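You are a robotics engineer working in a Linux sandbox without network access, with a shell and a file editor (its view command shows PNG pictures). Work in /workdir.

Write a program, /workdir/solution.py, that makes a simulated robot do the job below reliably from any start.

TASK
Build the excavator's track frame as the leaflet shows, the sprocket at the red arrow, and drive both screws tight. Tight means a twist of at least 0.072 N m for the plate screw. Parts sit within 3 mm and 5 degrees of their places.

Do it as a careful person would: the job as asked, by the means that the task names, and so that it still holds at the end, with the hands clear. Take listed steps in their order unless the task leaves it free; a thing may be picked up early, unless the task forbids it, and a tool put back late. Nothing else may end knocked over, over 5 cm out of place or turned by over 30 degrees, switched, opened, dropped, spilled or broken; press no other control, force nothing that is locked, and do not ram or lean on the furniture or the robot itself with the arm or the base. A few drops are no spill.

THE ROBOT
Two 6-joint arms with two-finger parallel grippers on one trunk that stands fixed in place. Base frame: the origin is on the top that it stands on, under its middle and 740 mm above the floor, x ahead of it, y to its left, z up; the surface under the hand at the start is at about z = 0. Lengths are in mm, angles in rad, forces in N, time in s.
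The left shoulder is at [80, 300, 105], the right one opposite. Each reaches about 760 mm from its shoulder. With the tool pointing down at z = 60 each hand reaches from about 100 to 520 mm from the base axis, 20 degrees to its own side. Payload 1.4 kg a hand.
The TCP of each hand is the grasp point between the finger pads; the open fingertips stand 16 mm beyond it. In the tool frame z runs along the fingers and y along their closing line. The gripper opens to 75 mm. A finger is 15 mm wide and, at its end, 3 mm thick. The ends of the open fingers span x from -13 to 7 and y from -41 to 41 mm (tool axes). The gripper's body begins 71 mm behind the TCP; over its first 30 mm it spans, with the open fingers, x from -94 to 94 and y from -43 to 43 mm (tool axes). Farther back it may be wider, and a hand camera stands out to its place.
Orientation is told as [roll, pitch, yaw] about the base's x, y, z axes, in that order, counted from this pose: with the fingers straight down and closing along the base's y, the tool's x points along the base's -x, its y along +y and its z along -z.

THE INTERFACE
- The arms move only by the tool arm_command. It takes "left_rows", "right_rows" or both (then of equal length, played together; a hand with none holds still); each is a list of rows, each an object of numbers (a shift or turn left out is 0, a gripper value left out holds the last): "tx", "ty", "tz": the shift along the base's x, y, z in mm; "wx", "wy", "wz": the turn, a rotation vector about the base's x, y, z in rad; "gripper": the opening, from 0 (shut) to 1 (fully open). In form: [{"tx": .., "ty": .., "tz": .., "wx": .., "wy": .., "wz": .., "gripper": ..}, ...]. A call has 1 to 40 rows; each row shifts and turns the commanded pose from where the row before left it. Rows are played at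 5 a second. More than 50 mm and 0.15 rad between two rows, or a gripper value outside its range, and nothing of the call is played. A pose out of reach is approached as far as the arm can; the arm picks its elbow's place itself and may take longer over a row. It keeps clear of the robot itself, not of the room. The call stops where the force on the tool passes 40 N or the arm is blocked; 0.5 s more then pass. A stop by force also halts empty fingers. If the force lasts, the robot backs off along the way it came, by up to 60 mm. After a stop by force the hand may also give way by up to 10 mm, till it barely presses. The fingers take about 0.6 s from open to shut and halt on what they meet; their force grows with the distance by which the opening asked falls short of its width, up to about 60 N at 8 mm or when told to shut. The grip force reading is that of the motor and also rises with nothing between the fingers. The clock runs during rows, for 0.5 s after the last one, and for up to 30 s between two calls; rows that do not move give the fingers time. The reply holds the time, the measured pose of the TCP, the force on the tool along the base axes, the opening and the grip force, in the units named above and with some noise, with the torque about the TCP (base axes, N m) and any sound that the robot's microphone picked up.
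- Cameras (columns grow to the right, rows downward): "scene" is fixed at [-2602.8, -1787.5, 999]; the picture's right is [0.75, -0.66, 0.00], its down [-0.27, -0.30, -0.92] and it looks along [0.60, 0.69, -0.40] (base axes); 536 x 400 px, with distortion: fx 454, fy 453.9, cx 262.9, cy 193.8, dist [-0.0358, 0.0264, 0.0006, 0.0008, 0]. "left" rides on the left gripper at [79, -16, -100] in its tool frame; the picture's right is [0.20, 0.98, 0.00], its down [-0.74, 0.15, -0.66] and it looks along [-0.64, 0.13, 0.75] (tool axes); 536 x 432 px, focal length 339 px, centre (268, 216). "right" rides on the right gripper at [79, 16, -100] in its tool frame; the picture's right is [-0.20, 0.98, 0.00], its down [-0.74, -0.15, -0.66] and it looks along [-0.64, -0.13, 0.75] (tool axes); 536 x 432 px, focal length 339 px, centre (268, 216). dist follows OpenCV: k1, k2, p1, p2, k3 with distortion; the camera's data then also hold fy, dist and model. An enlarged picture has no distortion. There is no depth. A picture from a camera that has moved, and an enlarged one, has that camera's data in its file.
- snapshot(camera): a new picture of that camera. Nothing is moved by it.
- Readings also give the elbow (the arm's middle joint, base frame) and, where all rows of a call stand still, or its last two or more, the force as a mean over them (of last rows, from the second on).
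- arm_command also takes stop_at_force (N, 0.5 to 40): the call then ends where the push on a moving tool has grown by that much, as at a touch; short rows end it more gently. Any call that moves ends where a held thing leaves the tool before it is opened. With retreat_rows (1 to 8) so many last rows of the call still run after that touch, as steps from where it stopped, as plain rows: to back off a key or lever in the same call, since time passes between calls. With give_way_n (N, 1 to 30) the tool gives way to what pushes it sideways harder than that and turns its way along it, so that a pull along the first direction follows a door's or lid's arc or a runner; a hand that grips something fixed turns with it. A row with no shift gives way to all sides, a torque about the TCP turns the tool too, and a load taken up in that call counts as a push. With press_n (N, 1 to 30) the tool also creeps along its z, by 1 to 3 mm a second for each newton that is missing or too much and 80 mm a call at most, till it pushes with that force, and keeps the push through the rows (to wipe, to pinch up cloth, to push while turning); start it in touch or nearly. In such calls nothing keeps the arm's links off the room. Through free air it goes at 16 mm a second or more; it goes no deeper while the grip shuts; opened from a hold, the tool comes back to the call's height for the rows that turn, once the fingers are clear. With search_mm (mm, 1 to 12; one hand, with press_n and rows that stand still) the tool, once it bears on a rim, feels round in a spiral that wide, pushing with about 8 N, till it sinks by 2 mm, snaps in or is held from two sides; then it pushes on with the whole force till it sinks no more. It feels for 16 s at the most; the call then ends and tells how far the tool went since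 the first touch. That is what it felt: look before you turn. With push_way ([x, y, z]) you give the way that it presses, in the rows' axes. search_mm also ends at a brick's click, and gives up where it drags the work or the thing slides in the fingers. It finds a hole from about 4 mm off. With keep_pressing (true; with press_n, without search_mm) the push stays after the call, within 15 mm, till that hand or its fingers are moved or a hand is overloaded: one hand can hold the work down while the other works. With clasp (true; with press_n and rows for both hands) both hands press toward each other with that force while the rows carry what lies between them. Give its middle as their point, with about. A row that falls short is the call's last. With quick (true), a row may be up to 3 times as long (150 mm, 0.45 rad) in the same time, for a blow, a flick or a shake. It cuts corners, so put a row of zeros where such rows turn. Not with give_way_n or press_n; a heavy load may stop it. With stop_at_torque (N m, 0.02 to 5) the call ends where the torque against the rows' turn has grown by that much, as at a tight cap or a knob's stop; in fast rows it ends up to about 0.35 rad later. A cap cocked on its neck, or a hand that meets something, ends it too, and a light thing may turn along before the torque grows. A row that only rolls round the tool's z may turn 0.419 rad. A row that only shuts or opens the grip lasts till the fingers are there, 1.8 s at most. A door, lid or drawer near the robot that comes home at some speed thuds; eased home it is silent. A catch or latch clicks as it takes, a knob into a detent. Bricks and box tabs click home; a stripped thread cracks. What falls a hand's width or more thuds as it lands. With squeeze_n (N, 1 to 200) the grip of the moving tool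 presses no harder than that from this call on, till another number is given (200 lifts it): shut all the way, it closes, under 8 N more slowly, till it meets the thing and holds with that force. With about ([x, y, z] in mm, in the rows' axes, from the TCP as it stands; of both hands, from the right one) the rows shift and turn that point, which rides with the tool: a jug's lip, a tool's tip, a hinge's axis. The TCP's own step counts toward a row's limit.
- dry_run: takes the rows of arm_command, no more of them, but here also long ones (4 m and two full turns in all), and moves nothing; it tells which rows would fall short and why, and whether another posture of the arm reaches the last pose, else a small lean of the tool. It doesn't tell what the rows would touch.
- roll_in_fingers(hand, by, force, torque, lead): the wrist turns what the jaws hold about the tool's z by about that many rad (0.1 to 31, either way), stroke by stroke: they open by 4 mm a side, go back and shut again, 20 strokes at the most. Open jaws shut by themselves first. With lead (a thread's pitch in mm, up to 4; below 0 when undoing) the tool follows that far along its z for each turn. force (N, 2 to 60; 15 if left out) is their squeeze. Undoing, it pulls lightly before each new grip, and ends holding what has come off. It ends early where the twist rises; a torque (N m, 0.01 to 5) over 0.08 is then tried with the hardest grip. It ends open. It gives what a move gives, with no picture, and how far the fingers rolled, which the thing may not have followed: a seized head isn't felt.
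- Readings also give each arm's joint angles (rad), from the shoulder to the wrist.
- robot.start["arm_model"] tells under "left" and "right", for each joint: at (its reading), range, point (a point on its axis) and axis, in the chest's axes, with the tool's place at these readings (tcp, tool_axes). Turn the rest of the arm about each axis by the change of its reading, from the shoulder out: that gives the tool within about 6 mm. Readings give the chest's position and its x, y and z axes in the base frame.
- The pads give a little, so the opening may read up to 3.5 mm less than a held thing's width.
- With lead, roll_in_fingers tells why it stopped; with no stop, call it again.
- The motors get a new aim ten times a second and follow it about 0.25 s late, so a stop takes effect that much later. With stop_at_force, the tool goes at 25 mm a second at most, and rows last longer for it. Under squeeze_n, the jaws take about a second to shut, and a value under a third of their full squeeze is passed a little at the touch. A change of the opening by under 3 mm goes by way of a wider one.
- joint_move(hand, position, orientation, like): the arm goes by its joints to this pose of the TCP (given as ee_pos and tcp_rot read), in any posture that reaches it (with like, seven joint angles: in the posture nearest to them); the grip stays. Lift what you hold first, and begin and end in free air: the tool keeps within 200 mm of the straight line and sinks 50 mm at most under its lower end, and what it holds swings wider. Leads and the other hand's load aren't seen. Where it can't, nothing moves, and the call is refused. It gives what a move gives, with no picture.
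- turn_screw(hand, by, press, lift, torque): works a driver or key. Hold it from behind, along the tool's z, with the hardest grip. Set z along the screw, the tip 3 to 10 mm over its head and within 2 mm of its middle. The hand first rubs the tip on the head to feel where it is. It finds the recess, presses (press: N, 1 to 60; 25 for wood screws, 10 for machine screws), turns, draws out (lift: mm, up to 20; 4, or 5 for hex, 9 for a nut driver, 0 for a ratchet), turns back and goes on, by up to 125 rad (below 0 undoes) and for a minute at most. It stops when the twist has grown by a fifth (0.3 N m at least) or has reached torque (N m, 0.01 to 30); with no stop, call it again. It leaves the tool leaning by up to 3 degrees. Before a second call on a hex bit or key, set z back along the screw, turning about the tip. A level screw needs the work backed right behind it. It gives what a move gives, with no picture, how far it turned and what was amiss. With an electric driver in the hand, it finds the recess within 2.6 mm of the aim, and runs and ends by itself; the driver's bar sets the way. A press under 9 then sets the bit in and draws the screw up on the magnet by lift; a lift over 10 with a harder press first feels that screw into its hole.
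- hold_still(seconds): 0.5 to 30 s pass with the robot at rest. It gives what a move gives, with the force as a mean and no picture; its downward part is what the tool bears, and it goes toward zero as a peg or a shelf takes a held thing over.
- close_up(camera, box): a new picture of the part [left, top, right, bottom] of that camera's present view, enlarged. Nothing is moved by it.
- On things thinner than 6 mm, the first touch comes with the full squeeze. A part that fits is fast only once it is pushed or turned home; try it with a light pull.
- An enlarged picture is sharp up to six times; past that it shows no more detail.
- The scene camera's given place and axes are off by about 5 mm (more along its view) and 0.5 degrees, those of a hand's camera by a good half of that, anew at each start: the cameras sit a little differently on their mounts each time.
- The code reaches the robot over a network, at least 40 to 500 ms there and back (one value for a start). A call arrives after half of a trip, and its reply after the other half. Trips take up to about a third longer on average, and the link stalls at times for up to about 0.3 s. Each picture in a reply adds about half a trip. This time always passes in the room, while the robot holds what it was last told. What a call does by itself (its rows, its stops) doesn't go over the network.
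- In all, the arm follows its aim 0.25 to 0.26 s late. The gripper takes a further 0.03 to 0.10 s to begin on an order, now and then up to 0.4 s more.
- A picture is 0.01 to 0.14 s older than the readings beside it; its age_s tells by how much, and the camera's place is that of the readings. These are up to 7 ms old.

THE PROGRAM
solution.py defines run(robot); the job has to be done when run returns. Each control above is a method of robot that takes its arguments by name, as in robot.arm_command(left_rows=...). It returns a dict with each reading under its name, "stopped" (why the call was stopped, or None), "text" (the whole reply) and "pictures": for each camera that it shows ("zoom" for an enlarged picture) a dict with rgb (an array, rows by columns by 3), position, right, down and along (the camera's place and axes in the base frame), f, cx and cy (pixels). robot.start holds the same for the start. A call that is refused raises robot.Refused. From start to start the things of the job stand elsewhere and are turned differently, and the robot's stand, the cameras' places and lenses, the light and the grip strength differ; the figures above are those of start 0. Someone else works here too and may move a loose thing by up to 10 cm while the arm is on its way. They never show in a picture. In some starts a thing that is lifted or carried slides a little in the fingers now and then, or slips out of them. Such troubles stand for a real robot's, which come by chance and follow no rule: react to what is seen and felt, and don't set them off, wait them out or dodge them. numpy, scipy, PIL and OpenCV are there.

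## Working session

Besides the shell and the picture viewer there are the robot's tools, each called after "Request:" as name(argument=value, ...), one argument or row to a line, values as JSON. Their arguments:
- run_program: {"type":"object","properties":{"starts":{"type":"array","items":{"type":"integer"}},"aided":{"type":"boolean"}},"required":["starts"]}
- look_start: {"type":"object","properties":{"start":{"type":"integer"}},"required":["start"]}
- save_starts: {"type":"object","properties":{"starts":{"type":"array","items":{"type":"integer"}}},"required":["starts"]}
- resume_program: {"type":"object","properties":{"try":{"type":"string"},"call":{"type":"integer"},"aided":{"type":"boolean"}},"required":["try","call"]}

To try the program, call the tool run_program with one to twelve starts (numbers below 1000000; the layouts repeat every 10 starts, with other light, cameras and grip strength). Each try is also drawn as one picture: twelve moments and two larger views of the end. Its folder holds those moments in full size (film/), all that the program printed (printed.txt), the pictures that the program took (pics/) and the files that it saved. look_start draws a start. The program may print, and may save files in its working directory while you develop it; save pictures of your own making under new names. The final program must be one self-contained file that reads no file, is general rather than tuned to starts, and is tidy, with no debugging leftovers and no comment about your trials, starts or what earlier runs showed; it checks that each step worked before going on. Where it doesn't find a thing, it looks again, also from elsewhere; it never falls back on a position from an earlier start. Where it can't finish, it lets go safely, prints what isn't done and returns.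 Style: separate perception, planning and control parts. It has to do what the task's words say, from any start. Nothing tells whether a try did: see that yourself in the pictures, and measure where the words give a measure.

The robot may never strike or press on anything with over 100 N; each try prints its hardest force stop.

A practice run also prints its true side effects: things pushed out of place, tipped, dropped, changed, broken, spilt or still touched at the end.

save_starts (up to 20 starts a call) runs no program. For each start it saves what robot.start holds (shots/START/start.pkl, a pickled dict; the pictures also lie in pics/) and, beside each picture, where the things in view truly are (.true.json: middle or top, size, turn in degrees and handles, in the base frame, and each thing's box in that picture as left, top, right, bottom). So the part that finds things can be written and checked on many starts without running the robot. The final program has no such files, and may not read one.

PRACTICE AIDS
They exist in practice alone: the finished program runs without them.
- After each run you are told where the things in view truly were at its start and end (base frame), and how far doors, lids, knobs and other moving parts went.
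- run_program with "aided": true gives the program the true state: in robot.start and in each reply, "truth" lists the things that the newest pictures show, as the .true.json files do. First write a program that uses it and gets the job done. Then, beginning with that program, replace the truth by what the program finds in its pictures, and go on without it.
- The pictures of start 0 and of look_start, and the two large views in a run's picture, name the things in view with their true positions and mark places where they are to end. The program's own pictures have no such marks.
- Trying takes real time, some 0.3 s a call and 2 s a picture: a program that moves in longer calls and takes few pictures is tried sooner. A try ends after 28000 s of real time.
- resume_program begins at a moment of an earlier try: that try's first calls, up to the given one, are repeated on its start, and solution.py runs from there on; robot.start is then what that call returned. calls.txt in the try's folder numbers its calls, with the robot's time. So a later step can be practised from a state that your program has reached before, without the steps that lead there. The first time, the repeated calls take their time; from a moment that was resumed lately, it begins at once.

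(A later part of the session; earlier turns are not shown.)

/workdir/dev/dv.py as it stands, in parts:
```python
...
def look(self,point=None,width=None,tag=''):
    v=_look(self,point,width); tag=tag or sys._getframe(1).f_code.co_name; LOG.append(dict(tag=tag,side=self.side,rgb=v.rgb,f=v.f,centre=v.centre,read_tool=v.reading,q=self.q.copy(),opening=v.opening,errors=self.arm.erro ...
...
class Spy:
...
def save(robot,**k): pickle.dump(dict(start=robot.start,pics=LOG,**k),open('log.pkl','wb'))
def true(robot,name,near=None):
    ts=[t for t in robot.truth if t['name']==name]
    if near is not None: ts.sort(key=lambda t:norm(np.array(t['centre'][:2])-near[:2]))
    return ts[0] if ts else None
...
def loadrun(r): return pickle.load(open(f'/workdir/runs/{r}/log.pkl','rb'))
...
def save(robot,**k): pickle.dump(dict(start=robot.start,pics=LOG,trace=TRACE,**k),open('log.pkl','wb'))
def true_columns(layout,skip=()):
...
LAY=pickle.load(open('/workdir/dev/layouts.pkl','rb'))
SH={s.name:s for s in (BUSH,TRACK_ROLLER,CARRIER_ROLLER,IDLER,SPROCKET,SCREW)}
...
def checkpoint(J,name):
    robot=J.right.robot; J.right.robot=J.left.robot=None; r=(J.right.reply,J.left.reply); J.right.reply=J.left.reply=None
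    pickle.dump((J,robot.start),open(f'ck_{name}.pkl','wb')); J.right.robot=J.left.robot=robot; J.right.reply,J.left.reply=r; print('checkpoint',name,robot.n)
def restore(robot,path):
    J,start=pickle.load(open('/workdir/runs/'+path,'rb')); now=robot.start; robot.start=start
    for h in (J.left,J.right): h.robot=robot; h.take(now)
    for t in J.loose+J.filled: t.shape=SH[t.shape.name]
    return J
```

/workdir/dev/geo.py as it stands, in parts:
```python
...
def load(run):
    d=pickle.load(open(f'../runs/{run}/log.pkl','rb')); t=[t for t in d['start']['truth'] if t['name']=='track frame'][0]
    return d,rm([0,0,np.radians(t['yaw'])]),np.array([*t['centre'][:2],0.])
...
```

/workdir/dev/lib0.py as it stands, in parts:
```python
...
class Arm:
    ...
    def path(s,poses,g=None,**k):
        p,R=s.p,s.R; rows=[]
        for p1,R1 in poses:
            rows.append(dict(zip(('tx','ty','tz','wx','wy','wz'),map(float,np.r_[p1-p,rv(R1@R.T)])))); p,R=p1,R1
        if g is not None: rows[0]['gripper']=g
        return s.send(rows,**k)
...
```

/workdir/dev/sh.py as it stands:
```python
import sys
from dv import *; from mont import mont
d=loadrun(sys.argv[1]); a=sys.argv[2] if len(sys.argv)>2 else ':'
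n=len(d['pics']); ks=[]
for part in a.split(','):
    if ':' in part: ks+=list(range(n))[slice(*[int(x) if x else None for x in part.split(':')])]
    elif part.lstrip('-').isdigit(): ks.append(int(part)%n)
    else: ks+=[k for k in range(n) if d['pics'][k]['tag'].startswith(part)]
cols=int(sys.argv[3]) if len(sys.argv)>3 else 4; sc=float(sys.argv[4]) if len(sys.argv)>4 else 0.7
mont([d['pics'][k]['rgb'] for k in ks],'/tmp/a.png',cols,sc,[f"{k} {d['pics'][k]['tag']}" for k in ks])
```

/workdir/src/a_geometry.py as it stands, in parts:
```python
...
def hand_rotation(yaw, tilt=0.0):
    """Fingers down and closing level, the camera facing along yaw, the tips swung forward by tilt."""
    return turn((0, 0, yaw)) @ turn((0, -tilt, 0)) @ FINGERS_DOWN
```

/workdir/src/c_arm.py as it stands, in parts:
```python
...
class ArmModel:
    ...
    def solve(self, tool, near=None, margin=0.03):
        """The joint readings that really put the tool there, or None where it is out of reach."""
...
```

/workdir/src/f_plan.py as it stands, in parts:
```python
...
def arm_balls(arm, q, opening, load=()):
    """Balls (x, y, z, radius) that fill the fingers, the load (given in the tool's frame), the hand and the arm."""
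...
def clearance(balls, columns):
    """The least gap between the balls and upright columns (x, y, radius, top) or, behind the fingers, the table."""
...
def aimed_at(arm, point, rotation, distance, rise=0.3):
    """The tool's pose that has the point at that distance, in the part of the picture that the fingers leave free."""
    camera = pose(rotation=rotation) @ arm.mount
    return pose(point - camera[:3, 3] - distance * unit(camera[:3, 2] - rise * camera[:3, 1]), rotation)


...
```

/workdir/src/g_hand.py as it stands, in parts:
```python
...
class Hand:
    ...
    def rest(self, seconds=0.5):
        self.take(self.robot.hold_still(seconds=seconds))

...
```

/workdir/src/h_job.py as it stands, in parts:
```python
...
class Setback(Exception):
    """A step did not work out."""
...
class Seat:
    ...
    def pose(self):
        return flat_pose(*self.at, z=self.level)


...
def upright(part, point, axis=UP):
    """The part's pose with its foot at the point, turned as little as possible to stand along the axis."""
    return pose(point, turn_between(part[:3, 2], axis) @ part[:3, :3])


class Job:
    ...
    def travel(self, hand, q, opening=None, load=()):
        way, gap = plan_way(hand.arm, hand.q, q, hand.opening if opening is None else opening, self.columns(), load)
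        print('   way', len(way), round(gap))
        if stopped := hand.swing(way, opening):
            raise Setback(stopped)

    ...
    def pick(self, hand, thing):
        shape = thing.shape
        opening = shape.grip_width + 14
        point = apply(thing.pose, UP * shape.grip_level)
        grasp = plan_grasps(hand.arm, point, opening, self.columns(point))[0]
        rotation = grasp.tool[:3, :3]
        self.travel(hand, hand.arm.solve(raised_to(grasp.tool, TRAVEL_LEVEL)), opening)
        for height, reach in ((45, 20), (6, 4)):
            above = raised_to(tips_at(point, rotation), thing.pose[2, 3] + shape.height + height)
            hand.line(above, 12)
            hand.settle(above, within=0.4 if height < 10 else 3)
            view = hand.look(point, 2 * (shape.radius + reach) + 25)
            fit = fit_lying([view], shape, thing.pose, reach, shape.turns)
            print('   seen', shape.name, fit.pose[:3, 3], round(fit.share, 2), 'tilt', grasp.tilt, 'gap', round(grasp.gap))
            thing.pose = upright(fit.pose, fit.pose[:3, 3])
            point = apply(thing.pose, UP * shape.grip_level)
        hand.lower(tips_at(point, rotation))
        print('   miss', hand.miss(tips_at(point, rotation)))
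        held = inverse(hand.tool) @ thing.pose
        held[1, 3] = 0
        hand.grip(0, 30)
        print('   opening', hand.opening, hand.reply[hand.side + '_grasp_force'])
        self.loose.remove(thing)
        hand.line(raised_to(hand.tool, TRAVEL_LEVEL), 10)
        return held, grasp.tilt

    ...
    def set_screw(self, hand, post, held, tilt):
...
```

View /tmp/a.png

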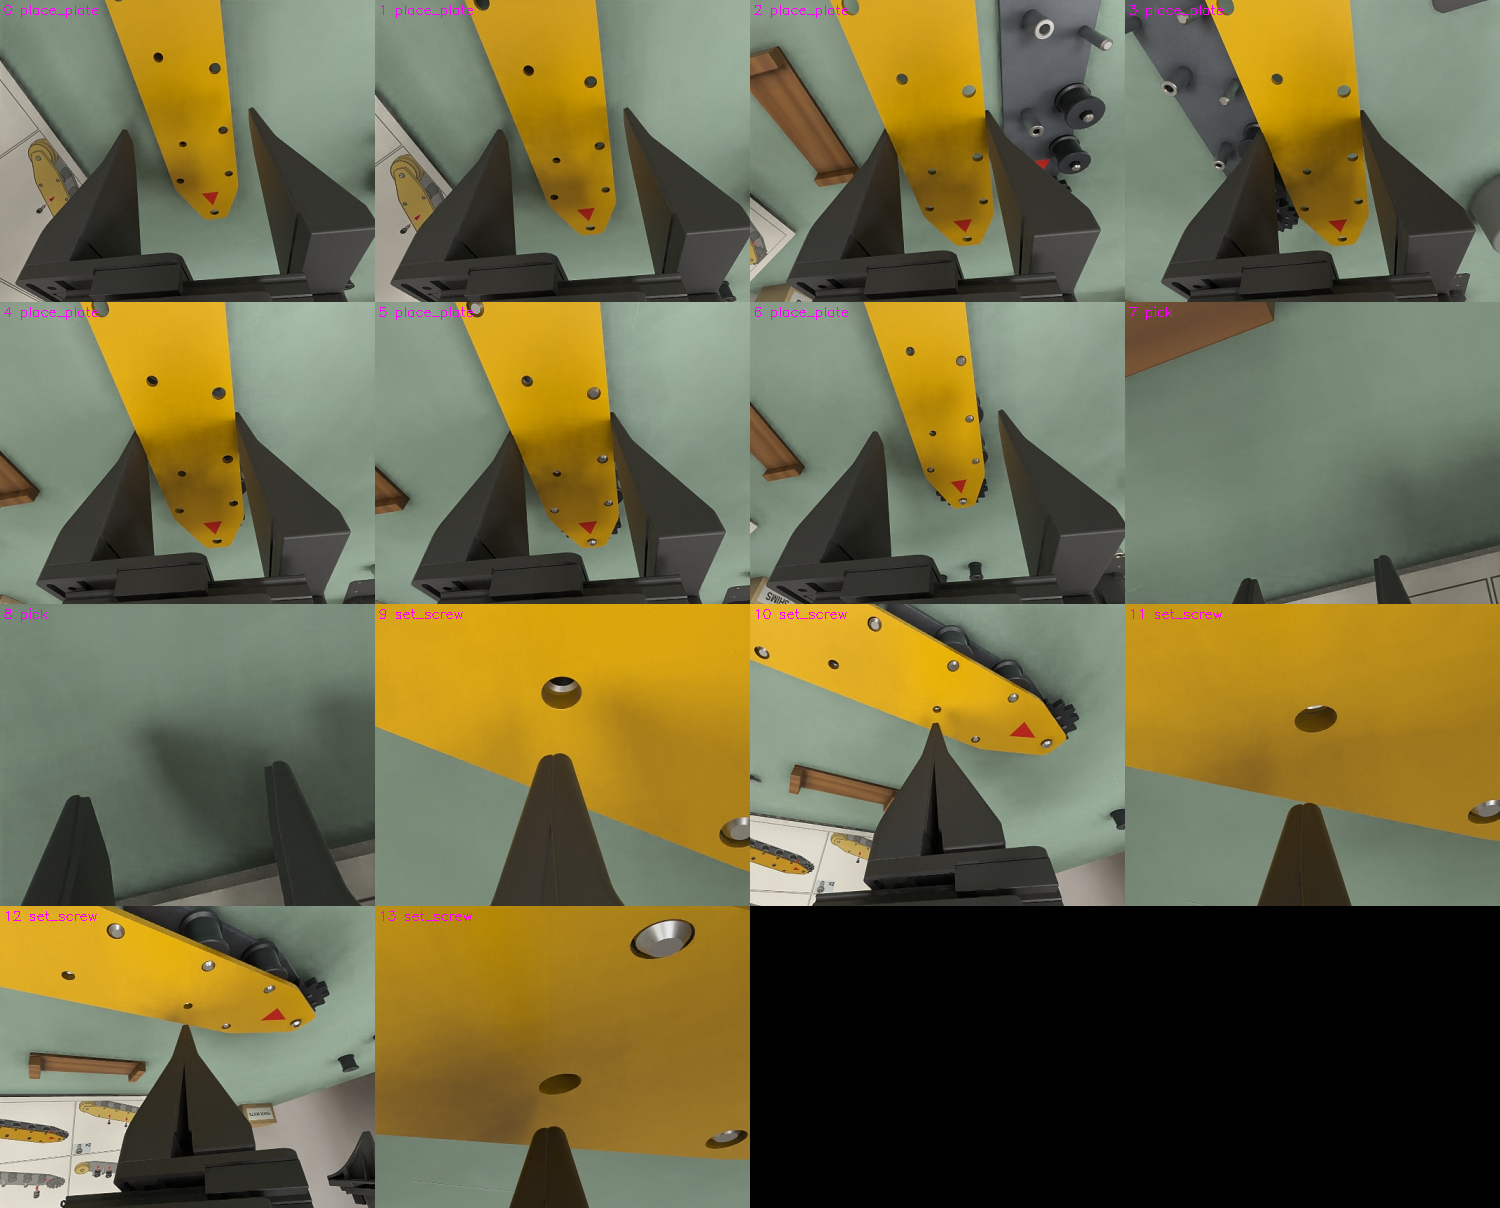

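```bash
cd /workdir/dev; cat > t8.py <<'E'
from dv import *
for t in LAY[0]: print(t)
for r in ('013_start20','014_start20'):
    d=loadrun(r)
    last=None
    for k,p in enumerate(d['pics']):
        s=[(t['name'],t['centre'],t.get('tilt'),t.get('yaw')) for t in (p['truth'] or []) if 'screw'==t['name'][-5:] or 'leaflet' in t['name']]
        if s!=last: print(r,k,p['tag'],p['t'],s)
        last=s
E
python t8.py; ls ../runs/014_start20
```

```text
{'name': 'track frame', 'centre': [248.0, -177.0, 18.0], 'size': [268.0, 56.0, 36.0], 'yaw': -95.0, 'tilt': 0, 'foot_top_z': [0.0, 36.0]}
{'name': 'idler wheel', 'centre': [312.0, -535.0, 10.0], 'size': [53.0, 53.0, 20.0], 'yaw': -172.0, 'tilt': 0, 'foot_top_z': [0.0, 20.0]}
{'name': 'side plate', 'centre': [435.0, -186.0, 16.0], 'size': [268.0, 56.0, 4.0], 'yaw': -93.0, 'tilt': 0, 'foot_top_z': [14.0, 18.0]}
{'name': 'plate screw', 'centre': [510.0, -309.0, 8.0], 'size': [9.0, 9.0, 16.0], 'yaw': 112.0, 'tilt': 0, 'foot_top_z': [0.0, 16.0]}
{'name': 'plate screw', 'centre': [495.0, -361.0, 8.0], 'size': [9.0, 9.0, 16.0], 'yaw': 136.0, 'tilt': 0, 'foot_top_z': [0.0, 16.0]}
{'name': 'screw block', 'centre': [430.0, -395.0, 10.0], 'size': [80.0, 44.0, 19.0], 'yaw': -90.0, 'tilt': 0, 'foot_top_z': [0.0, 19.0]}
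{'name': 'plate rest', 'centre': [435.0, -186.0, 7.0], 'size': [120.0, 40.0, 14.0], 'yaw': -93.0, 'tilt': 0, 'foot_top_z': [0.0, 14.0]}
{'name': 'track frame leaflet', 'centre': [638.0, -263.0, 133.0], 'size': [420.0, 193.0, 265.0], 'yaw': -92.0, 'tilt': 0, 'foot_top_z': [0.0, 265.0]}
{'name': 'electric cross screwdriver', 'centre': [470.0, -529.0, 159.0], 'size': [42.0, 42.0, 134.0], 'yaw': -93.0, 'tilt': 0, 'foot_top_z': [92.0, 226.0]}
{'name': 'tool block', 'centre': [468.0, -571.0, 35.0], 'size': [190.0, 70.0, 70.0], 'yaw': -93.0, 'tilt': 0, 'foot_top_z': [0.0, 70.0]}
{'name': 'box of track bolts', 'centre': [700.0, 283.0, 29.0], 'size': [112.0, 70.0, 58.0], 'yaw': -89.0, 'tilt': 0, 'foot_top_z': [0.0, 58.0]}
{'name': 'cross screwdriver', 'centre': [466.0, -612.0, 101.0], 'size': [32.0, 28.0, 190.0], 'yaw': -93.0, 'tilt': 1, 'foot_top_z': [6.0, 196.0]}
{'name': 'box of shims', 'centre': [708.0, 147.0, 25.0], 'size': [104.0, 70.0, 50.0], 'yaw': -88.0, 'tilt': 0, 'foot_top_z': [0.0, 50.0]}
{'name': 'axle bush', 'centre': [339.0, -205.0, 12.0], 'size': [19.0, 19.0, 23.0], 'yaw': -176.0, 'tilt': 0, 'foot_top_z': [0.0, 23.0]}
{'name': 'axle bush', 'centre': [353.0, -136.0, 12.0], 'size': [19.0, 19.0, 23.0], 'yaw': -30.0, 'tilt': 0, 'foot_top_z': [0.0, 23.0]}
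{'name': 'drive sprocket', 'centre': [347.0, -49.0, 10.0], 'size': [58.0, 58.0, 20.0], 'yaw': -14.0, 'tilt': 0, 'foot_top_z': [0.0, 20.0]}
{'name': 'track roller', 'centre': [177.0, -330.0, 12.0], 'size': [24.0, 24.0, 23.0], 'yaw': -150.0, 'tilt': 0, 'foot_top_z': [0.0, 23.0]}
{'name': 'track roller', 'centre': [356.0, 198.0, 12.0], 'size': [24.0, 24.0, 23.0], 'yaw': 156.0, 'tilt': 0, 'foot_top_z': [0.0, 23.0]}
{'name': 'carrier roller', 'centre': [69.0, 151.0, 12.0], 'size': [16.0, 16.0, 23.0], 'yaw': 89.0, 'tilt': 0, 'foot_top_z': [0.0, 23.0]}
{'name': 'track roller', 'centre': [285.0, 167.0, 12.0], 'size': [24.0, 24.0, 23.0], 'yaw': 167.0, 'tilt': 0, 'foot_top_z': [0.0, 23.0]}
{'name': 'track roller', 'centre': [309.0, -372.0, 12.0], 'size': [24.0, 24.0, 23.0], 'yaw': -75.0, 'tilt': 0, 'foot_top_z': [0.0, 23.0]}
{'name': 'carrier roller', 'centre': [298.0, -438.0, 12.0], 'size': [16.0, 16.0, 23.0], 'yaw': 47.0, 'tilt': 0, 'foot_top_z': [0.0, 23.0]}
{'name': 'way bar (green end pushed in: it drives in; red: o', 'centre': [465.0, -529.0, 108.0], 'moves': 'slides', 'axis': [-1.0, 0.06, -0.01], 'now': 5.0, 'shut_open': [-5.0, 5.0]}
{'name': 'electric cross screwdriver shaft', 'centre': [470.0, -529.0, 55.0], 'moves': 'turns', 'axis': [-0.01, 0.0, 1.0], 'pivot': [471.0, -528.0, 6.0], 'now': -0.0, 'shut_open': [0.0, 360.0]}
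013_start20 0 calibrate 6.1 [('plate screw', [510.0, -309.0, 8.0], 0, 112.0), ('plate screw', [495.0, -361.0, 8.0], 0, 136.0), ('track frame leaflet', [638.0, -263.0, 133.0], 0, -92.0)]
013_start20 1 calibrate 11.6 [('plate screw', [510.0, -309.0, 8.0], 0, 112.0), ('plate screw', [495.0, -361.0, 8.0], 0, 136.0)]
013_start20 3 calibrate 23.8 [('plate screw', [510.0, -309.0, 8.0], 0, 112.0), ('plate screw', [495.0, -361.0, 8.0], 0, 136.0), ('track frame leaflet', [638.0, -263.0, 133.0], 0, -92.0)]
013_start20 4 calibrate 28.5 [('plate screw', [510.0, -309.0, 8.0], 0, 112.0), ('plate screw', [495.0, -361.0, 8.0], 0, 136.0)]
013_start20 5 calibrate 35.4 [('plate screw', [510.0, -309.0, 8.0], 0, 112.0), ('plate screw', [495.0, -361.0, 8.0], 0, 136.0), ('track frame leaflet', [638.0, -263.0, 133.0], 0, -92.0)]
013_start20 7 calibrate 44.8 [('plate screw', [510.0, -309.0, 8.0], 0, 112.0), ('plate screw', [495.0, -361.0, 8.0], 0, 136.0)]
013_start20 8 calibrate 52.4 [('plate screw', [510.0, -309.0, 8.0], 0, 112.0), ('plate screw', [495.0, -361.0, 8.0], 0, 136.0), ('track frame leaflet', [638.0, -263.0, 133.0], 0, -92.0)]
013_start20 16 mount 98.4 [('track frame leaflet', [638.0, -263.0, 133.0], 0, -92.0)]
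013_start20 22 mount 152.0 []
013_start20 23 mount 152.0 [('track frame leaflet', [638.0, -263.0, 133.0], 0, -92.0)]
013_start20 36 mount 264.9 []
013_start20 37 mount 264.9 [('track frame leaflet', [638.0, -263.0, 133.0], 0, -92.0)]
013_start20 48 pick 351.0 []
013_start20 50 mount 376.1 [('track frame leaflet', [638.0, -263.0, 133.0], 0, -92.0)]
013_start20 55 pick 404.8 []
013_start20 57 mount 431.1 [('track frame leaflet', [638.0, -263.0, 133.0], 0, -92.0)]
014_start20 0 place_plate 470.3 [('track frame leaflet', [638.0, -263.0, 133.0], 0, -92.0)]
014_start20 3 place_plate 497.2 []
014_start20 4 place_plate 507.3 [('track frame leaflet', [638.0, -263.0, 133.0], 0, -92.0)]
014_start20 8 pick 531.6 [('track frame leaflet', [646.0, -263.0, 133.0], 0, -91.0)]
014_start20 9 set_screw 545.7 [('track frame leaflet', [647.0, -263.0, 133.0], 0, -91.0)]
014_start20 10 set_screw 545.7 [('plate screw', [456.0, -287.0, 3.0], 78, 7.0), ('track frame leaflet', [647.0, -263.0, 133.0], 0, -91.0)]
014_start20 12 set_screw 552.4 [('track frame leaflet', [647.0, -263.0, 133.0], 0, -91.0)]
calls.txt
ck_plate.pkl
ck_screw.pkl
film
film.png
log.pkl
pics
printed.txt
solution.py
```

```bash
cd /workdir/dev; ls ../runs/014_start20/film ../runs/014_start20/pics | head -60; cat > t8.py <<'E'
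from dv import *
d=loadrun('014_start20')
for t in d['trace']:
    if 505<t['t']<545: print(t['by'],t['t'],t['n'],t['tip'],t['F'],t['op'],t['q'])
E
python t8.py
```

```text
../runs/014_start20/film:
00_0s.png
01_23s.png
02_62s.png
03_85s.png
04_109s.png
05_135s.png
06_187s.png
07_232s.png
08_287s.png
09_354s.png
10_487s.png
11_566s.png

../runs/014_start20/pics:
478_right.json
478_right.png
488_right.json
488_right.png
501_right.json
501_right.png
504_right.json
504_right.png
514_right.json
514_right.png
522_right.json
522_right.png
525_right.json
525_right.png
528_zoom.json
528_zoom.png
538_zoom.json
538_zoom.png
550_zoom.json
550_zoom.png
551_right.json
551_right.png
558_zoom.json
558_zoom.png
559_right.json
559_right.png
574_zoom.json
574_zoom.png
settle 505.5 38 [ 255.27 -179.17   35.97] [-1.  -0.4 -3.7] 55.6 [ 0.68  0.01  2.11  1.06  1.54 -0.85]
settle 506.4 39 [ 255.18 -177.68   36.54] [-2.5 -1.6 -1.5] 55.6 [ 0.68  0.01  2.11  1.06  1.54 -0.85]
settle 507.3 40 [ 255.05 -177.99   36.35] [ 1.4  0.9 -0.8] 55.6 [ 0.68  0.01  2.11  1.06  1.54 -0.85]
lower 508.6 42 [ 254.56 -178.     35.05] [1.9 0.  0.2] 55.6 [ 0.69  0.01  2.12  1.05  1.54 -0.84]
lower 509.4 43 [ 254.36 -177.85   33.37] [ 0.4 -0.6  0.6] 55.6 [ 0.69  0.01  2.12  1.04  1.54 -0.84]
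lower 510.4 44 [ 254.66 -177.74   31.2 ] [1.5 1.5 4.6] 55.6 [ 0.69  0.01  2.13  1.03  1.54 -0.84]
lower 511.3 45 [ 254.72 -178.09   30.02] [ 0.7 -0.2  0.2] 55.6 [ 0.69  0.01  2.14  1.03  1.53 -0.84]
lower 512.2 46 [ 254.94 -178.46   27.32] [-2.4 -0.9 -1.6] 55.6 [ 0.68  0.02  2.14  1.02  1.53 -0.84]
lower 513.1 47 [ 255.12 -178.28   26.61] [-2.9 -1.6  2. ] 55.6 [ 0.68  0.02  2.14  1.02  1.53 -0.84]
grip 514.5 49 [ 254.3  -178.86   25.66] [-2.7 -2.5 -0.3] 71.6 [ 0.68  0.03  2.14  1.02  1.53 -0.84]
line 516.6 50 [ 253.72 -178.96   74.03] [-0.3  0.4 -3.1] 71.6 [ 0.68 -0.02  1.99  1.22  1.53 -0.84]
follow 521.3 52 [ 494.65 -361.84   76.64] [ 3.2 -1.2  1.4] 23.2 [-0.14  0.73  0.96  1.34  1.55 -0.06]
line 522.4 53 [ 494.16 -359.97   59.05] [ 6.1 -1.   1.2] 23.2 [-0.14  0.72  1.03  1.27  1.55 -0.05]
line 524.4 55 [ 523.55 -352.42   25.75] [ 0.7 -0.3  3.2] 23.2 [-0.12  0.87  0.91  1.24  1.55 -0.03]
settle 525.3 56 [ 522.58 -352.92   20.1 ] [-7.6  0.8  1.2] 23.2 [-0.12  0.87  0.94  1.23  1.55 -0.03]
settle 526.2 57 [ 523.04 -353.69   21.58] [-7.7  0.5 -1.7] 23.2 [-0.12  0.87  0.92  1.24  1.55 -0.03]
settle 527.1 58 [ 522.24 -353.8    20.95] [ 5.2 -0.3  2.3] 23.2 [-0.12  0.87  0.92  1.24  1.55 -0.03]
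settle 528.0 59 [ 522.32 -353.3    20.96] [ 1.  -1.4  0.8] 23.2 [-0.12  0.87  0.92  1.24  1.55 -0.03]
settle 528.9 60 [ 521.73 -353.99   21.89] [ 9.6 -1.4 -0.1] 23.2 [-0.12  0.87  0.93  1.23  1.56 -0.03]
settle 529.8 61 [ 522.78 -354.39   21.72] [-3.6  0.1 -0.9] 23.2 [-0.12  0.87  0.93  1.23  1.56 -0.03]
settle 530.7 62 [ 522.88 -354.4    21.83] [-2.3  0.1 -1.1] 23.2 [-0.12  0.87  0.93  1.23  1.56 -0.03]
settle 531.6 63 [ 522.38 -354.59   20.81] [-1.7  0.1 -1.6] 23.2 [-0.12  0.87  0.94  1.23  1.56 -0.03]
lower 532.9 65 [ 519.66 -353.58   16.67] [ 7.6 -0.8  1.8] 23.2 [-0.12  0.86  0.97  1.21  1.56 -0.03]
lower 533.8 66 [ 518.38 -353.12   15.07] [-1.7  0.3 -1.9] 23.2 [-0.12  0.85  0.98  1.2   1.56 -0.03]
lower 534.7 67 [ 517.61 -353.01   12.13] [10.3 -1.2  2.8] 23.2 [-0.12  0.84  1.01  1.17  1.56 -0.04]
lower 535.6 68 [ 516.58 -352.88   10.22] [ 7.8 -1.1  1.8] 23.2 [-0.12  0.84  1.03  1.16  1.56 -0.04]
lower 536.5 69 [ 517.94 -353.12   10.88] [ 2.1 -1.2  3. ] 23.2 [-0.12  0.84  1.02  1.16  1.56 -0.03]
lower 537.4 70 [ 517.12 -353.12    9.67] [ 4.5 -0.2  2.1] 23.2 [-0.12  0.84  1.03  1.16  1.56 -0.03]
grip 539.1 71 [ 519.4  -353.11    9.41] [-8.3  0.8 -1. ] 0.0 [-0.12  0.84  1.02  1.16  1.56 -0.03]
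line 541.2 72 [ 519.49 -353.16   75.33] [-8.7  0.7 -3.5] 0.0 [-0.12  0.87  0.71  1.44  1.56 -0.03]
follow 544.4 73 [ 266.28 -149.13   73.7 ] [3.1 1.8 0.9] 0.0 [ 0.62 -0.01  1.96  1.09  1.53 -0.06]
```

```bash
cd /workdir/dev; python -c "
from PIL import Image
a=[Image.open('../runs/014_start20/film/'+n) for n in ('10_487s.png','11_566s.png')]
print(a[0].size)
"; python sh.py 014_start20 10,2 2 1.5
```

```text
(640, 400)
```

View /tmp/a.png

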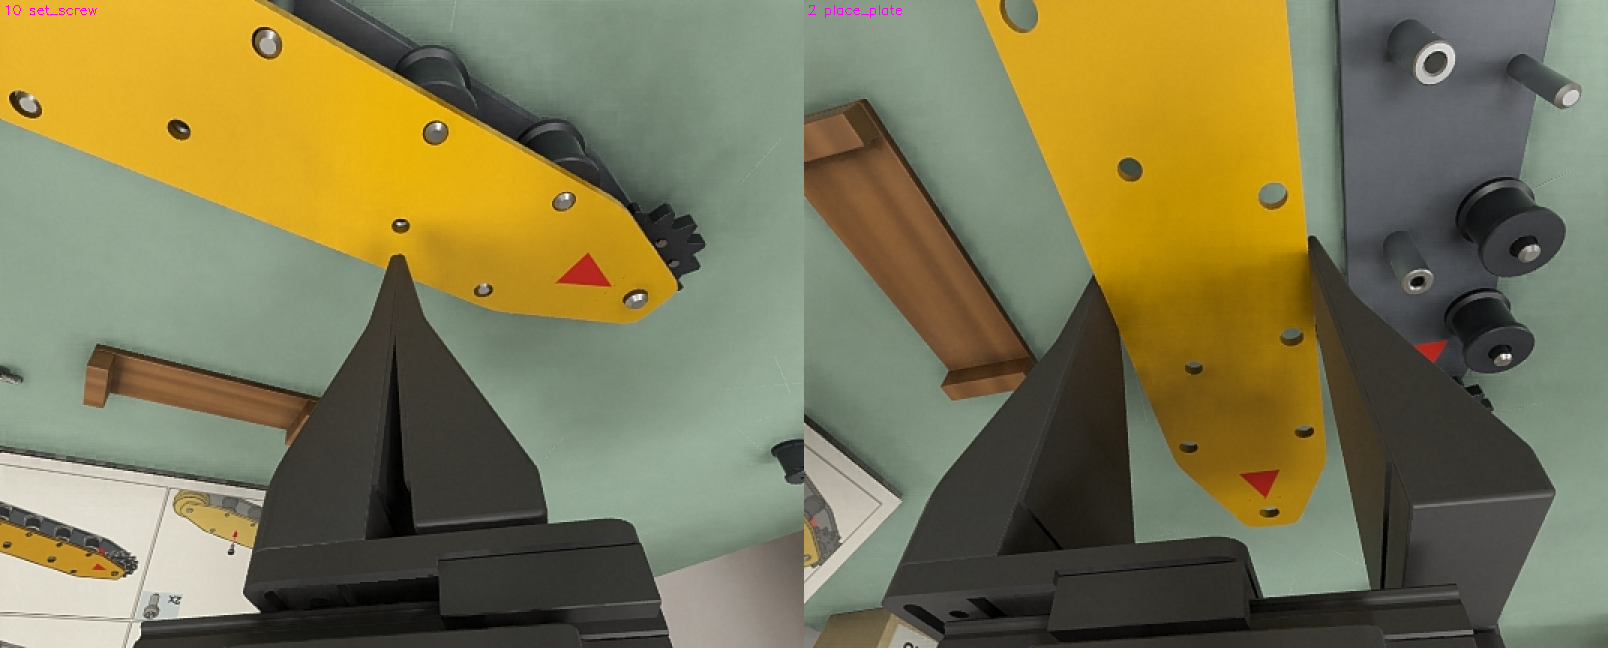

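View /workdir/runs/014_start20/film.png

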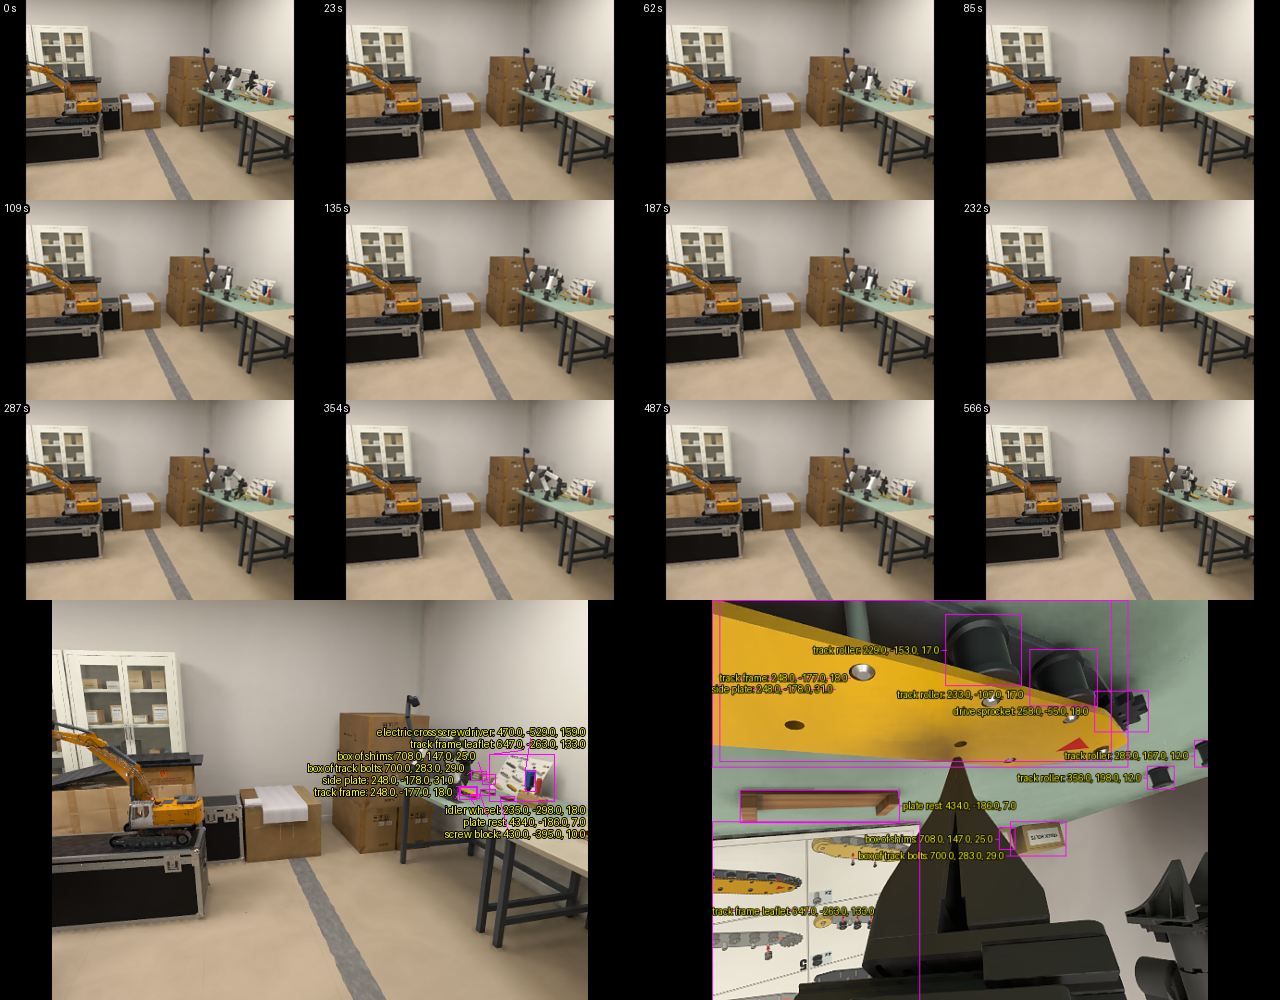

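```bash
cd /workdir; cat > solution.py <<'E'
import sys; sys.path.insert(0,'/workdir/dev')
from dv import *
def run(robot):
    robot=Spy(robot); J=restore(robot,'013_start20/ck_parts.pkl'); H=J.right
    H.arm.errors[23]+=0.8
    try:
        p=np.array([490,-330,0.])
        T=aimed_at(H.arm,p,hand_rotation(-0.1,-0.2),260); print(T[:3,3]); q=H.arm.solve(T); print(q)
        J.travel(H,q,0); H.rest(); H.look(p,260)
        print([t for t in robot.truth if t['name']=='plate screw'])
    finally: save(robot)
E
cd dev; cat > t8.py <<'E'
from dv import *
import glob
for f in sorted(glob.glob('/workdir/runs/*/log.pkl')):
    d=pickle.load(open(f,'rb'))
    pics=d['pics'] if isinstance(d,dict) and 'pics' in d else d
    seen={}
    try:
        for p in pics:
            for t in (p.get('truth') or []):
                if t['name']=='plate screw': seen.setdefault((tuple(t['centre']),t['tilt']),[]).append(p.get('t',p.get('time')))
    except Exception as e: print(f,e); continue
    print(f.split('/')[3],{k:(v[0],v[-1]) for k,v in seen.items()})
E
python t8.py
```

```text
003_start0 {((510.0, -309.0, 8.0), 0): (1.3, 10.5), ((495.0, -361.0, 8.0), 0): (1.3, 10.5)}
004_start0 {((510.0, -309.0, 8.0), 0): (None, None), ((495.0, -361.0, 8.0), 0): (None, None)}
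005_start1 {((545.0, -101.0, 8.0), 0): (None, None), ((465.0, -228.0, 8.0), 0): (None, None)}
005_start2 {((457.0, -60.0, 8.0), 0): (None, None), ((449.0, -193.0, 8.0), 0): (None, None)}
005_start3 {((482.0, -324.0, 20.0), 0): (None, None), ((511.0, -208.0, 8.0), 0): (None, None)}
005_start4 {((502.0, -187.0, 8.0), 0): (None, None), ((370.0, -253.0, 8.0), 0): (None, None)}
005_start5 {((348.0, -279.0, 8.0), 0): (None, None), ((355.0, -380.0, 8.0), 0): (None, None)}
005_start6 {((430.0, -268.0, 20.0), 0): (None, None), ((477.0, -241.0, 8.0), 0): (None, None)}
005_start7 {((482.0, -304.0, 8.0), 0): (None, None), ((502.0, -330.0, 8.0), 0): (None, None)}
005_start8 {((395.0, -164.0, 8.0), 0): (None, None), ((472.0, -248.0, 8.0), 0): (None, None)}
005_start9 {((539.0, -103.0, 8.0), 0): (None, None), ((617.0, -168.0, 8.0), 0): (None, None)}
006_start10 {((510.0, -309.0, 8.0), 0): (None, None), ((495.0, -361.0, 8.0), 0): (None, None)}
007_start20 {((510.0, -309.0, 8.0), 0): (None, None), ((495.0, -361.0, 8.0), 0): (None, None)}
007_start7 {((482.0, -304.0, 8.0), 0): (None, None), ((502.0, -330.0, 8.0), 0): (None, None)}
008_start20 {((510.0, -309.0, 8.0), 0): (3.2, 363.6), ((495.0, -361.0, 8.0), 0): (3.2, 363.6)}
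009_start20 {}
011_start20 {((510.0, -309.0, 8.0), 0): (75.2, 75.2), ((495.0, -361.0, 8.0), 0): (75.2, 75.2)}
012_start20 {}
013_start20 {((510.0, -309.0, 8.0), 0): (6.1, 98.4), ((495.0, -361.0, 8.0), 0): (6.1, 98.4)}
014_start20 {((456.0, -287.0, 3.0), 78): (545.7, 552.4)}
```

Request:
resume_program(
  try="013_start20",
  call=426,
  aided=true,
)

```text
start 20: the program crashed; ended at 462 s after 0 calls; force stops 0; side effects: none; picture: runs/015_start20/film.png
truly, at the start (base frame, mm): track frame middle [248.0, -177.0, 18.0], turned -95.0 degrees; idler wheel middle [312.0, -535.0, 10.0], turned -172.0 degrees; side plate middle [435.0, -186.0, 16.0], turned -93.0 degrees; plate screw middle [510.0, -309.0, 8.0], turned 112.0 degrees; plate screw middle [495.0, -361.0, 8.0], turned 136.0 degrees; screw block middle [430.0, -395.0, 10.0], turned -90.0 degrees; plate rest middle [435.0, -186.0, 7.0], turned -93.0 degrees; track frame leaflet middle [638.0, -263.0, 133.0], turned -92.0 degrees; electric cross screwdriver middle [470.0, -529.0, 159.0], turned -93.0 degrees; electric cross screwdriver shaft middle [470.0, -529.0, 55.0], turned to -0.0 degrees (shut 0.0, open 360.0); tool block middle [468.0, -571.0, 35.0], turned -93.0 degrees; box of track bolts middle [700.0, 283.0, 29.0], turned -89.0 degrees; cross screwdriver middle [466.0, -612.0, 101.0], turned -93.0 degrees; box of shims middle [708.0, 147.0, 25.0], turned -88.0 degrees
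truly, at the end (base frame, mm): track frame middle [248.0, -177.0, 18.0], turned -95.0 degrees; axle bush middle [257.0, -56.0, 17.0], turned -153.0 degrees; axle bush middle [235.0, -299.0, 17.0], turned -55.0 degrees; drive sprocket middle [258.0, -55.0, 18.0], turned -2.0 degrees; idler wheel middle [235.0, -298.0, 18.0], turned -113.0 degrees; track roller middle [233.0, -107.0, 17.0], turned 3.0 degrees; track roller middle [229.0, -153.0, 17.0], turned -80.0 degrees; carrier roller middle [275.0, -109.0, 17.0], turned 42.0 degrees; side plate middle [435.0, -186.0, 16.0], turned -93.0 degrees; plate rest middle [435.0, -186.0, 7.0], turned -93.0 degrees; box of track bolts middle [700.0, 283.0, 29.0], turned -89.0 degrees; screw block middle [430.0, -395.0, 10.0], turned -90.0 degrees; box of shims middle [708.0, 147.0, 25.0], turned -88.0 degrees; track frame leaflet middle [638.0, -263.0, 133.0], turned -92.0 degrees
truly, parts that move: electric cross screwdriver shaft turns from 0 (shut) to 360 (open) degrees: -0 at the start, -0 to -0 on the way, -0 at the end
[ 493.15 -325.37  138.54]
None
Traceback (most recent call last):
  File "solution.py", line 9, in run
    J.travel(H,q,0); H.rest(); H.look(p,260)
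    ~~~~~~~~^^^^^^^
  File "/workdir/src/h_job.py", line 62, in travel
    way, gap = plan_way(hand.arm, hand.q, q, hand.opening if opening is None else opening, self.columns(), load)
               ~~~~~~~~^^^^^^^^^^^^^^^^^^^^^^^^^^^^^^^^^^^^^^^^^^^^^^^^^^^^^^^^^^^^^^^^^^^^^^^^^^^^^^^^^^^^^^^^^
  File "/workdir/src/f_plan.py", line 49, in plan_way
    ends = [min(clearance(arm_balls(arm, q, opening, load), columns), ROOMY) for q in (start, goal)]
                          ~~~~~~~~~^^^^^^^^^^^^^^^^^^^^^^^
  File "/workdir/src/f_plan.py", line 20, in arm_balls
    reading, points, _ = arm.forward(q + arm.errors[arm.OFFSET])
                                     ~~^~~~~~~~~~~~~~~~~~~~~~~~
TypeError: unsupported operand type(s) for +: 'NoneType' and 'float'
```

```bash
cd /workdir; sed -i 's/hand_rotation(-0.1,-0.2),260/hand_rotation(-0.1,0.3),290/' solution.py; cd dev; cat > t8.py <<'E'
from dv import *
J,start=pickle.load(open('/workdir/runs/013_start20/ck_parts.pkl','rb')); H=J.right
p=np.array([490,-330,0.])
T=aimed_at(H.arm,p,hand_rotation(-0.1,0.3),290); print(T[:3,3]); q=H.arm.solve(T); print(q, clearance(arm_balls(H.arm,q,0),J.fixed))
E
python t8.py
```

```text
[ 407.42 -314.29  145.38]
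[-0.04  0.2   1.52  1.16  1.57  0.  ] 99.63274618777714
```

Request:
resume_program(
  try="013_start20",
  call=426,
  aided=true,
)

```text
start 20: the program ran to its end; ended at 466 s after 3 calls; force stops 0; side effects: none; picture: runs/016_start20/film.png
truly, at the start (base frame, mm): track frame middle [248.0, -177.0, 18.0], turned -95.0 degrees; idler wheel middle [312.0, -535.0, 10.0], turned -172.0 degrees; side plate middle [435.0, -186.0, 16.0], turned -93.0 degrees; plate screw middle [510.0, -309.0, 8.0], turned 112.0 degrees; plate screw middle [495.0, -361.0, 8.0], turned 136.0 degrees; screw block middle [430.0, -395.0, 10.0], turned -90.0 degrees; plate rest middle [435.0, -186.0, 7.0], turned -93.0 degrees; track frame leaflet middle [638.0, -263.0, 133.0], turned -92.0 degrees; electric cross screwdriver middle [470.0, -529.0, 159.0], turned -93.0 degrees; electric cross screwdriver shaft middle [470.0, -529.0, 55.0], turned to -0.0 degrees (shut 0.0, open 360.0); tool block middle [468.0, -571.0, 35.0], turned -93.0 degrees; box of track bolts middle [700.0, 283.0, 29.0], turned -89.0 degrees; cross screwdriver middle [466.0, -612.0, 101.0], turned -93.0 degrees; box of shims middle [708.0, 147.0, 25.0], turned -88.0 degrees
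truly, at the end (base frame, mm): track frame middle [248.0, -177.0, 18.0], turned -95.0 degrees; idler wheel middle [235.0, -298.0, 18.0], turned -113.0 degrees; side plate middle [435.0, -186.0, 16.0], turned -93.0 degrees; plate screw middle [510.0, -309.0, 8.0], turned 112.0 degrees; plate screw middle [495.0, -361.0, 8.0], turned 136.0 degrees; screw block middle [430.0, -395.0, 10.0], turned -90.0 degrees; plate rest middle [435.0, -186.0, 7.0], turned -93.0 degrees; way bar (green end pushed in: it drives in; red: o middle [465.0, -529.0, 108.0], slid to 5.0 (shut -5.0, open 5.0); electric cross screwdriver middle [470.0, -529.0, 159.0], turned -93.0 degrees; electric cross screwdriver shaft middle [470.0, -529.0, 55.0], turned to -0.0 degrees (shut 0.0, open 360.0); track frame leaflet middle [638.0, -263.0, 133.0], turned -92.0 degrees; tool block middle [468.0, -571.0, 35.0], turned -93.0 degrees; cross screwdriver middle [466.0, -612.0, 101.0], turned -93.0 degrees; box of track bolts middle [700.0, 283.0, 29.0], turned -89.0 degrees; box of shims middle [708.0, 147.0, 25.0], turned -88.0 degrees
truly, parts that move: electric cross screwdriver shaft turns from 0 (shut) to 360 (open) degrees: -0 at the start, -0 to -0 on the way, -0 at the end; way bar (green end pushed in: it drives in; red: o slides from -5 (shut) to 5 (open) mm: 5 at the start, 5 to 5 on the way, 5 at the end
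[ 407.42 -314.29  145.38]
[-0.04  0.2   1.53  1.16  1.57  0.  ]
   way 1 46
[{'name': 'plate screw', 'centre': [510.0, -309.0, 8.0], 'size': [9.0, 9.0, 16.0], 'yaw': 112.0, 'tilt': 0, 'foot_top_z': [0.0, 16.0]}, {'name': 'plate screw', 'centre': [495.0, -361.0, 8.0], 'size': [9.0, 9.0, 16.0], 'yaw': 136.0, 'tilt': 0, 'foot_top_z': [0.0, 16.0]}]
```

```bash
cd /workdir; python - <<'E'
s=open('src/h_job.py').read()
s=s.replace("""            thing.pose = upright(fit.pose, fit.pose[:3, 3])
""","""            if fit.share < 0.5:
                raise Setback('not seen')
            thing.pose = upright(fit.pose, fit.pose[:3, 3])
""")
open('src/h_job.py','w').write(s)
E
cat > solution.py <<'E'
import sys; sys.path.insert(0,'/workdir/dev')
from dv import *
def run(robot):
    robot=Spy(robot); J=restore(robot,'014_start20/ck_plate.pkl'); H=J.right
    try:
        J.fixed=true_columns([t for t in LAY[0] if t['name'] not in SH and t['name']!='side plate'])
        thing=max((t for t in J.loose if t.shape is SCREW),key=lambda t:t.pose[1,3]); thing.pose[0,3]+=6
        held,tilt=J.pick(H,thing); J.held=held; J.tilt=tilt
        checkpoint(J,'held')
        J.set_screw(H,POSTS[0],held,tilt); print(true(robot,'plate screw',J.plate[:3,3]))
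        checkpoint(J,'screw')
    finally: save(robot)
E
```

```text
(no output)
```

Request:
resume_program(
  try="014_start20",
  call=477,
  aided=true,
)

```text
start 20: the program crashed; ended at 524 s after 4 calls; force stops 0; side effects: none; picture: runs/017_start20/film.png
truly, at the start (base frame, mm): track frame middle [248.0, -177.0, 18.0], turned -95.0 degrees; idler wheel middle [312.0, -535.0, 10.0], turned -172.0 degrees; side plate middle [435.0, -186.0, 16.0], turned -93.0 degrees; plate screw middle [510.0, -309.0, 8.0], turned 112.0 degrees; plate screw middle [495.0, -361.0, 8.0], turned 136.0 degrees; screw block middle [430.0, -395.0, 10.0], turned -90.0 degrees; plate rest middle [435.0, -186.0, 7.0], turned -93.0 degrees; track frame leaflet middle [638.0, -263.0, 133.0], turned -92.0 degrees; electric cross screwdriver middle [470.0, -529.0, 159.0], turned -93.0 degrees; electric cross screwdriver shaft middle [470.0, -529.0, 55.0], turned to -0.0 degrees (shut 0.0, open 360.0); tool block middle [468.0, -571.0, 35.0], turned -93.0 degrees; box of track bolts middle [700.0, 283.0, 29.0], turned -89.0 degrees; cross screwdriver middle [466.0, -612.0, 101.0], turned -93.0 degrees; box of shims middle [708.0, 147.0, 25.0], turned -88.0 degrees
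truly, at the end (base frame, mm): track frame middle [248.0, -177.0, 18.0], turned -95.0 degrees; idler wheel middle [235.0, -298.0, 18.0], turned -113.0 degrees; side plate middle [248.0, -178.0, 31.0], turned -95.0 degrees; plate screw middle [498.0, -229.0, 4.0], turned -10.0 degrees; plate screw middle [495.0, -361.0, 8.0], turned 136.0 degrees; track frame leaflet middle [638.0, -263.0, 133.0], turned -92.0 degrees; screw block middle [430.0, -395.0, 10.0], turned -90.0 degrees; plate rest middle [434.0, -186.0, 7.0], turned -93.0 degrees; electric cross screwdriver middle [470.0, -529.0, 159.0], turned -93.0 degrees; tool block middle [468.0, -571.0, 35.0], turned -93.0 degrees; cross screwdriver middle [466.0, -612.0, 101.0], turned -93.0 degrees; box of track bolts middle [700.0, 283.0, 29.0], turned -89.0 degrees; box of shims middle [708.0, 147.0, 25.0], turned -88.0 degrees
truly, parts that move: electric cross screwdriver shaft turns from 0 (shut) to 360 (open) degrees: -0 at the start, -0 to -0 on the way, -0 at the end
   way 1 50
   seen plate screw [ 545.06 -293.05   -0.23] 0.16 tilt 0.15 gap 7
Traceback (most recent call last):
  File "solution.py", line 8, in run
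    held,tilt=J.pick(H,thing); J.held=held; J.tilt=tilt
              ~~~~~~^^^^^^^^^
  File "/workdir/src/h_job.py", line 97, in pick
    raise Setback('not seen')
h_job.Setback: not seen
```

```bash
cd /workdir; sed -i 's/thing=max(/thing=min(/' solution.py; tail -3 runs/017_start20/calls.txt
```

```text
479 522.3 s arm_command
480 523.2 s arm_command
481 523.4 s close_up
```

Request:
resume_program(
  try="017_start20",
  call=481,
  aided=true,
)

```text
start 20: the program ran to its end; ended at 569 s after 46 calls; force stops 0; side effects: tf screw2 is still touched; picture: runs/018_start20/film.png
truly, at the start (base frame, mm): track frame middle [248.0, -177.0, 18.0], turned -95.0 degrees; idler wheel middle [312.0, -535.0, 10.0], turned -172.0 degrees; side plate middle [435.0, -186.0, 16.0], turned -93.0 degrees; plate screw middle [510.0, -309.0, 8.0], turned 112.0 degrees; plate screw middle [495.0, -361.0, 8.0], turned 136.0 degrees; screw block middle [430.0, -395.0, 10.0], turned -90.0 degrees; plate rest middle [435.0, -186.0, 7.0], turned -93.0 degrees; track frame leaflet middle [638.0, -263.0, 133.0], turned -92.0 degrees; electric cross screwdriver middle [470.0, -529.0, 159.0], turned -93.0 degrees; electric cross screwdriver shaft middle [470.0, -529.0, 55.0], turned to -0.0 degrees (shut 0.0, open 360.0); tool block middle [468.0, -571.0, 35.0], turned -93.0 degrees; box of track bolts middle [700.0, 283.0, 29.0], turned -89.0 degrees; cross screwdriver middle [466.0, -612.0, 101.0], turned -93.0 degrees; box of shims middle [708.0, 147.0, 25.0], turned -88.0 degrees
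truly, at the end (base frame, mm): track frame middle [248.0, -177.0, 18.0], turned -95.0 degrees; drive sprocket middle [258.0, -55.0, 18.0], turned -3.0 degrees; idler wheel middle [235.0, -298.0, 18.0], turned -113.0 degrees; track roller middle [356.0, 198.0, 12.0], turned 156.0 degrees; track roller middle [233.0, -107.0, 17.0], turned 3.0 degrees; track roller middle [229.0, -153.0, 17.0], turned -80.0 degrees; side plate middle [248.0, -178.0, 31.0], turned -95.0 degrees; plate screw middle [498.0, -229.0, 4.0], turned -10.0 degrees; plate screw middle [258.0, -149.0, 41.0], turned 179.0 degrees; plate rest middle [434.0, -186.0, 7.0], turned -93.0 degrees; screw block middle [430.0, -395.0, 10.0], turned -90.0 degrees; box of track bolts middle [700.0, 283.0, 29.0], turned -89.0 degrees; box of shims middle [708.0, 147.0, 25.0], turned -88.0 degrees; track frame leaflet middle [638.0, -263.0, 133.0], turned -92.0 degrees; electric cross screwdriver middle [470.0, -529.0, 159.0], turned -93.0 degrees
truly, parts that move: electric cross screwdriver shaft turns from 0 (shut) to 360 (open) degrees: -0 at the start, -0 to -0 on the way, -0 at the end
   way 1 41
   seen plate screw [ 502.09 -363.18   -1.06] 0.91 tilt 0.15 gap 18
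   seen plate screw [ 502.55 -364.1    -0.58] 0.84 tilt 0.15 gap 18
   miss [ 0.27 -0.83 -0.31]
   opening 7.8 46.3
checkpoint held 20
   way 1 49
   held [-0.35 -0.47  0.63] [-2.6   0.1   1.53] 0.87
   plate [ 254.8  -177.48   29.54] [  1.23  -1.26 -95.44] 0.93 264 off [ 0.01  0.67 14.58]
   held [-0.02  0.02 -0.02] [ 0.01  0.07 -0.05] 0.85
   plate [ 254.66 -177.19   29.36] [  1.52  -1.55 -95.36] 0.93 234 off [ 0.74 -0.34  2.37]
   left 3.22627296089955 [ 0.02 -0.25 -1.61]
{'name': 'plate screw', 'centre': [258.0, -149.0, 41.0], 'size': [9.0, 9.0, 16.0], 'yaw': 179.0, 'tilt': 2, 'foot_top_z': [33.0, 49.0]}
checkpoint screw 46
```

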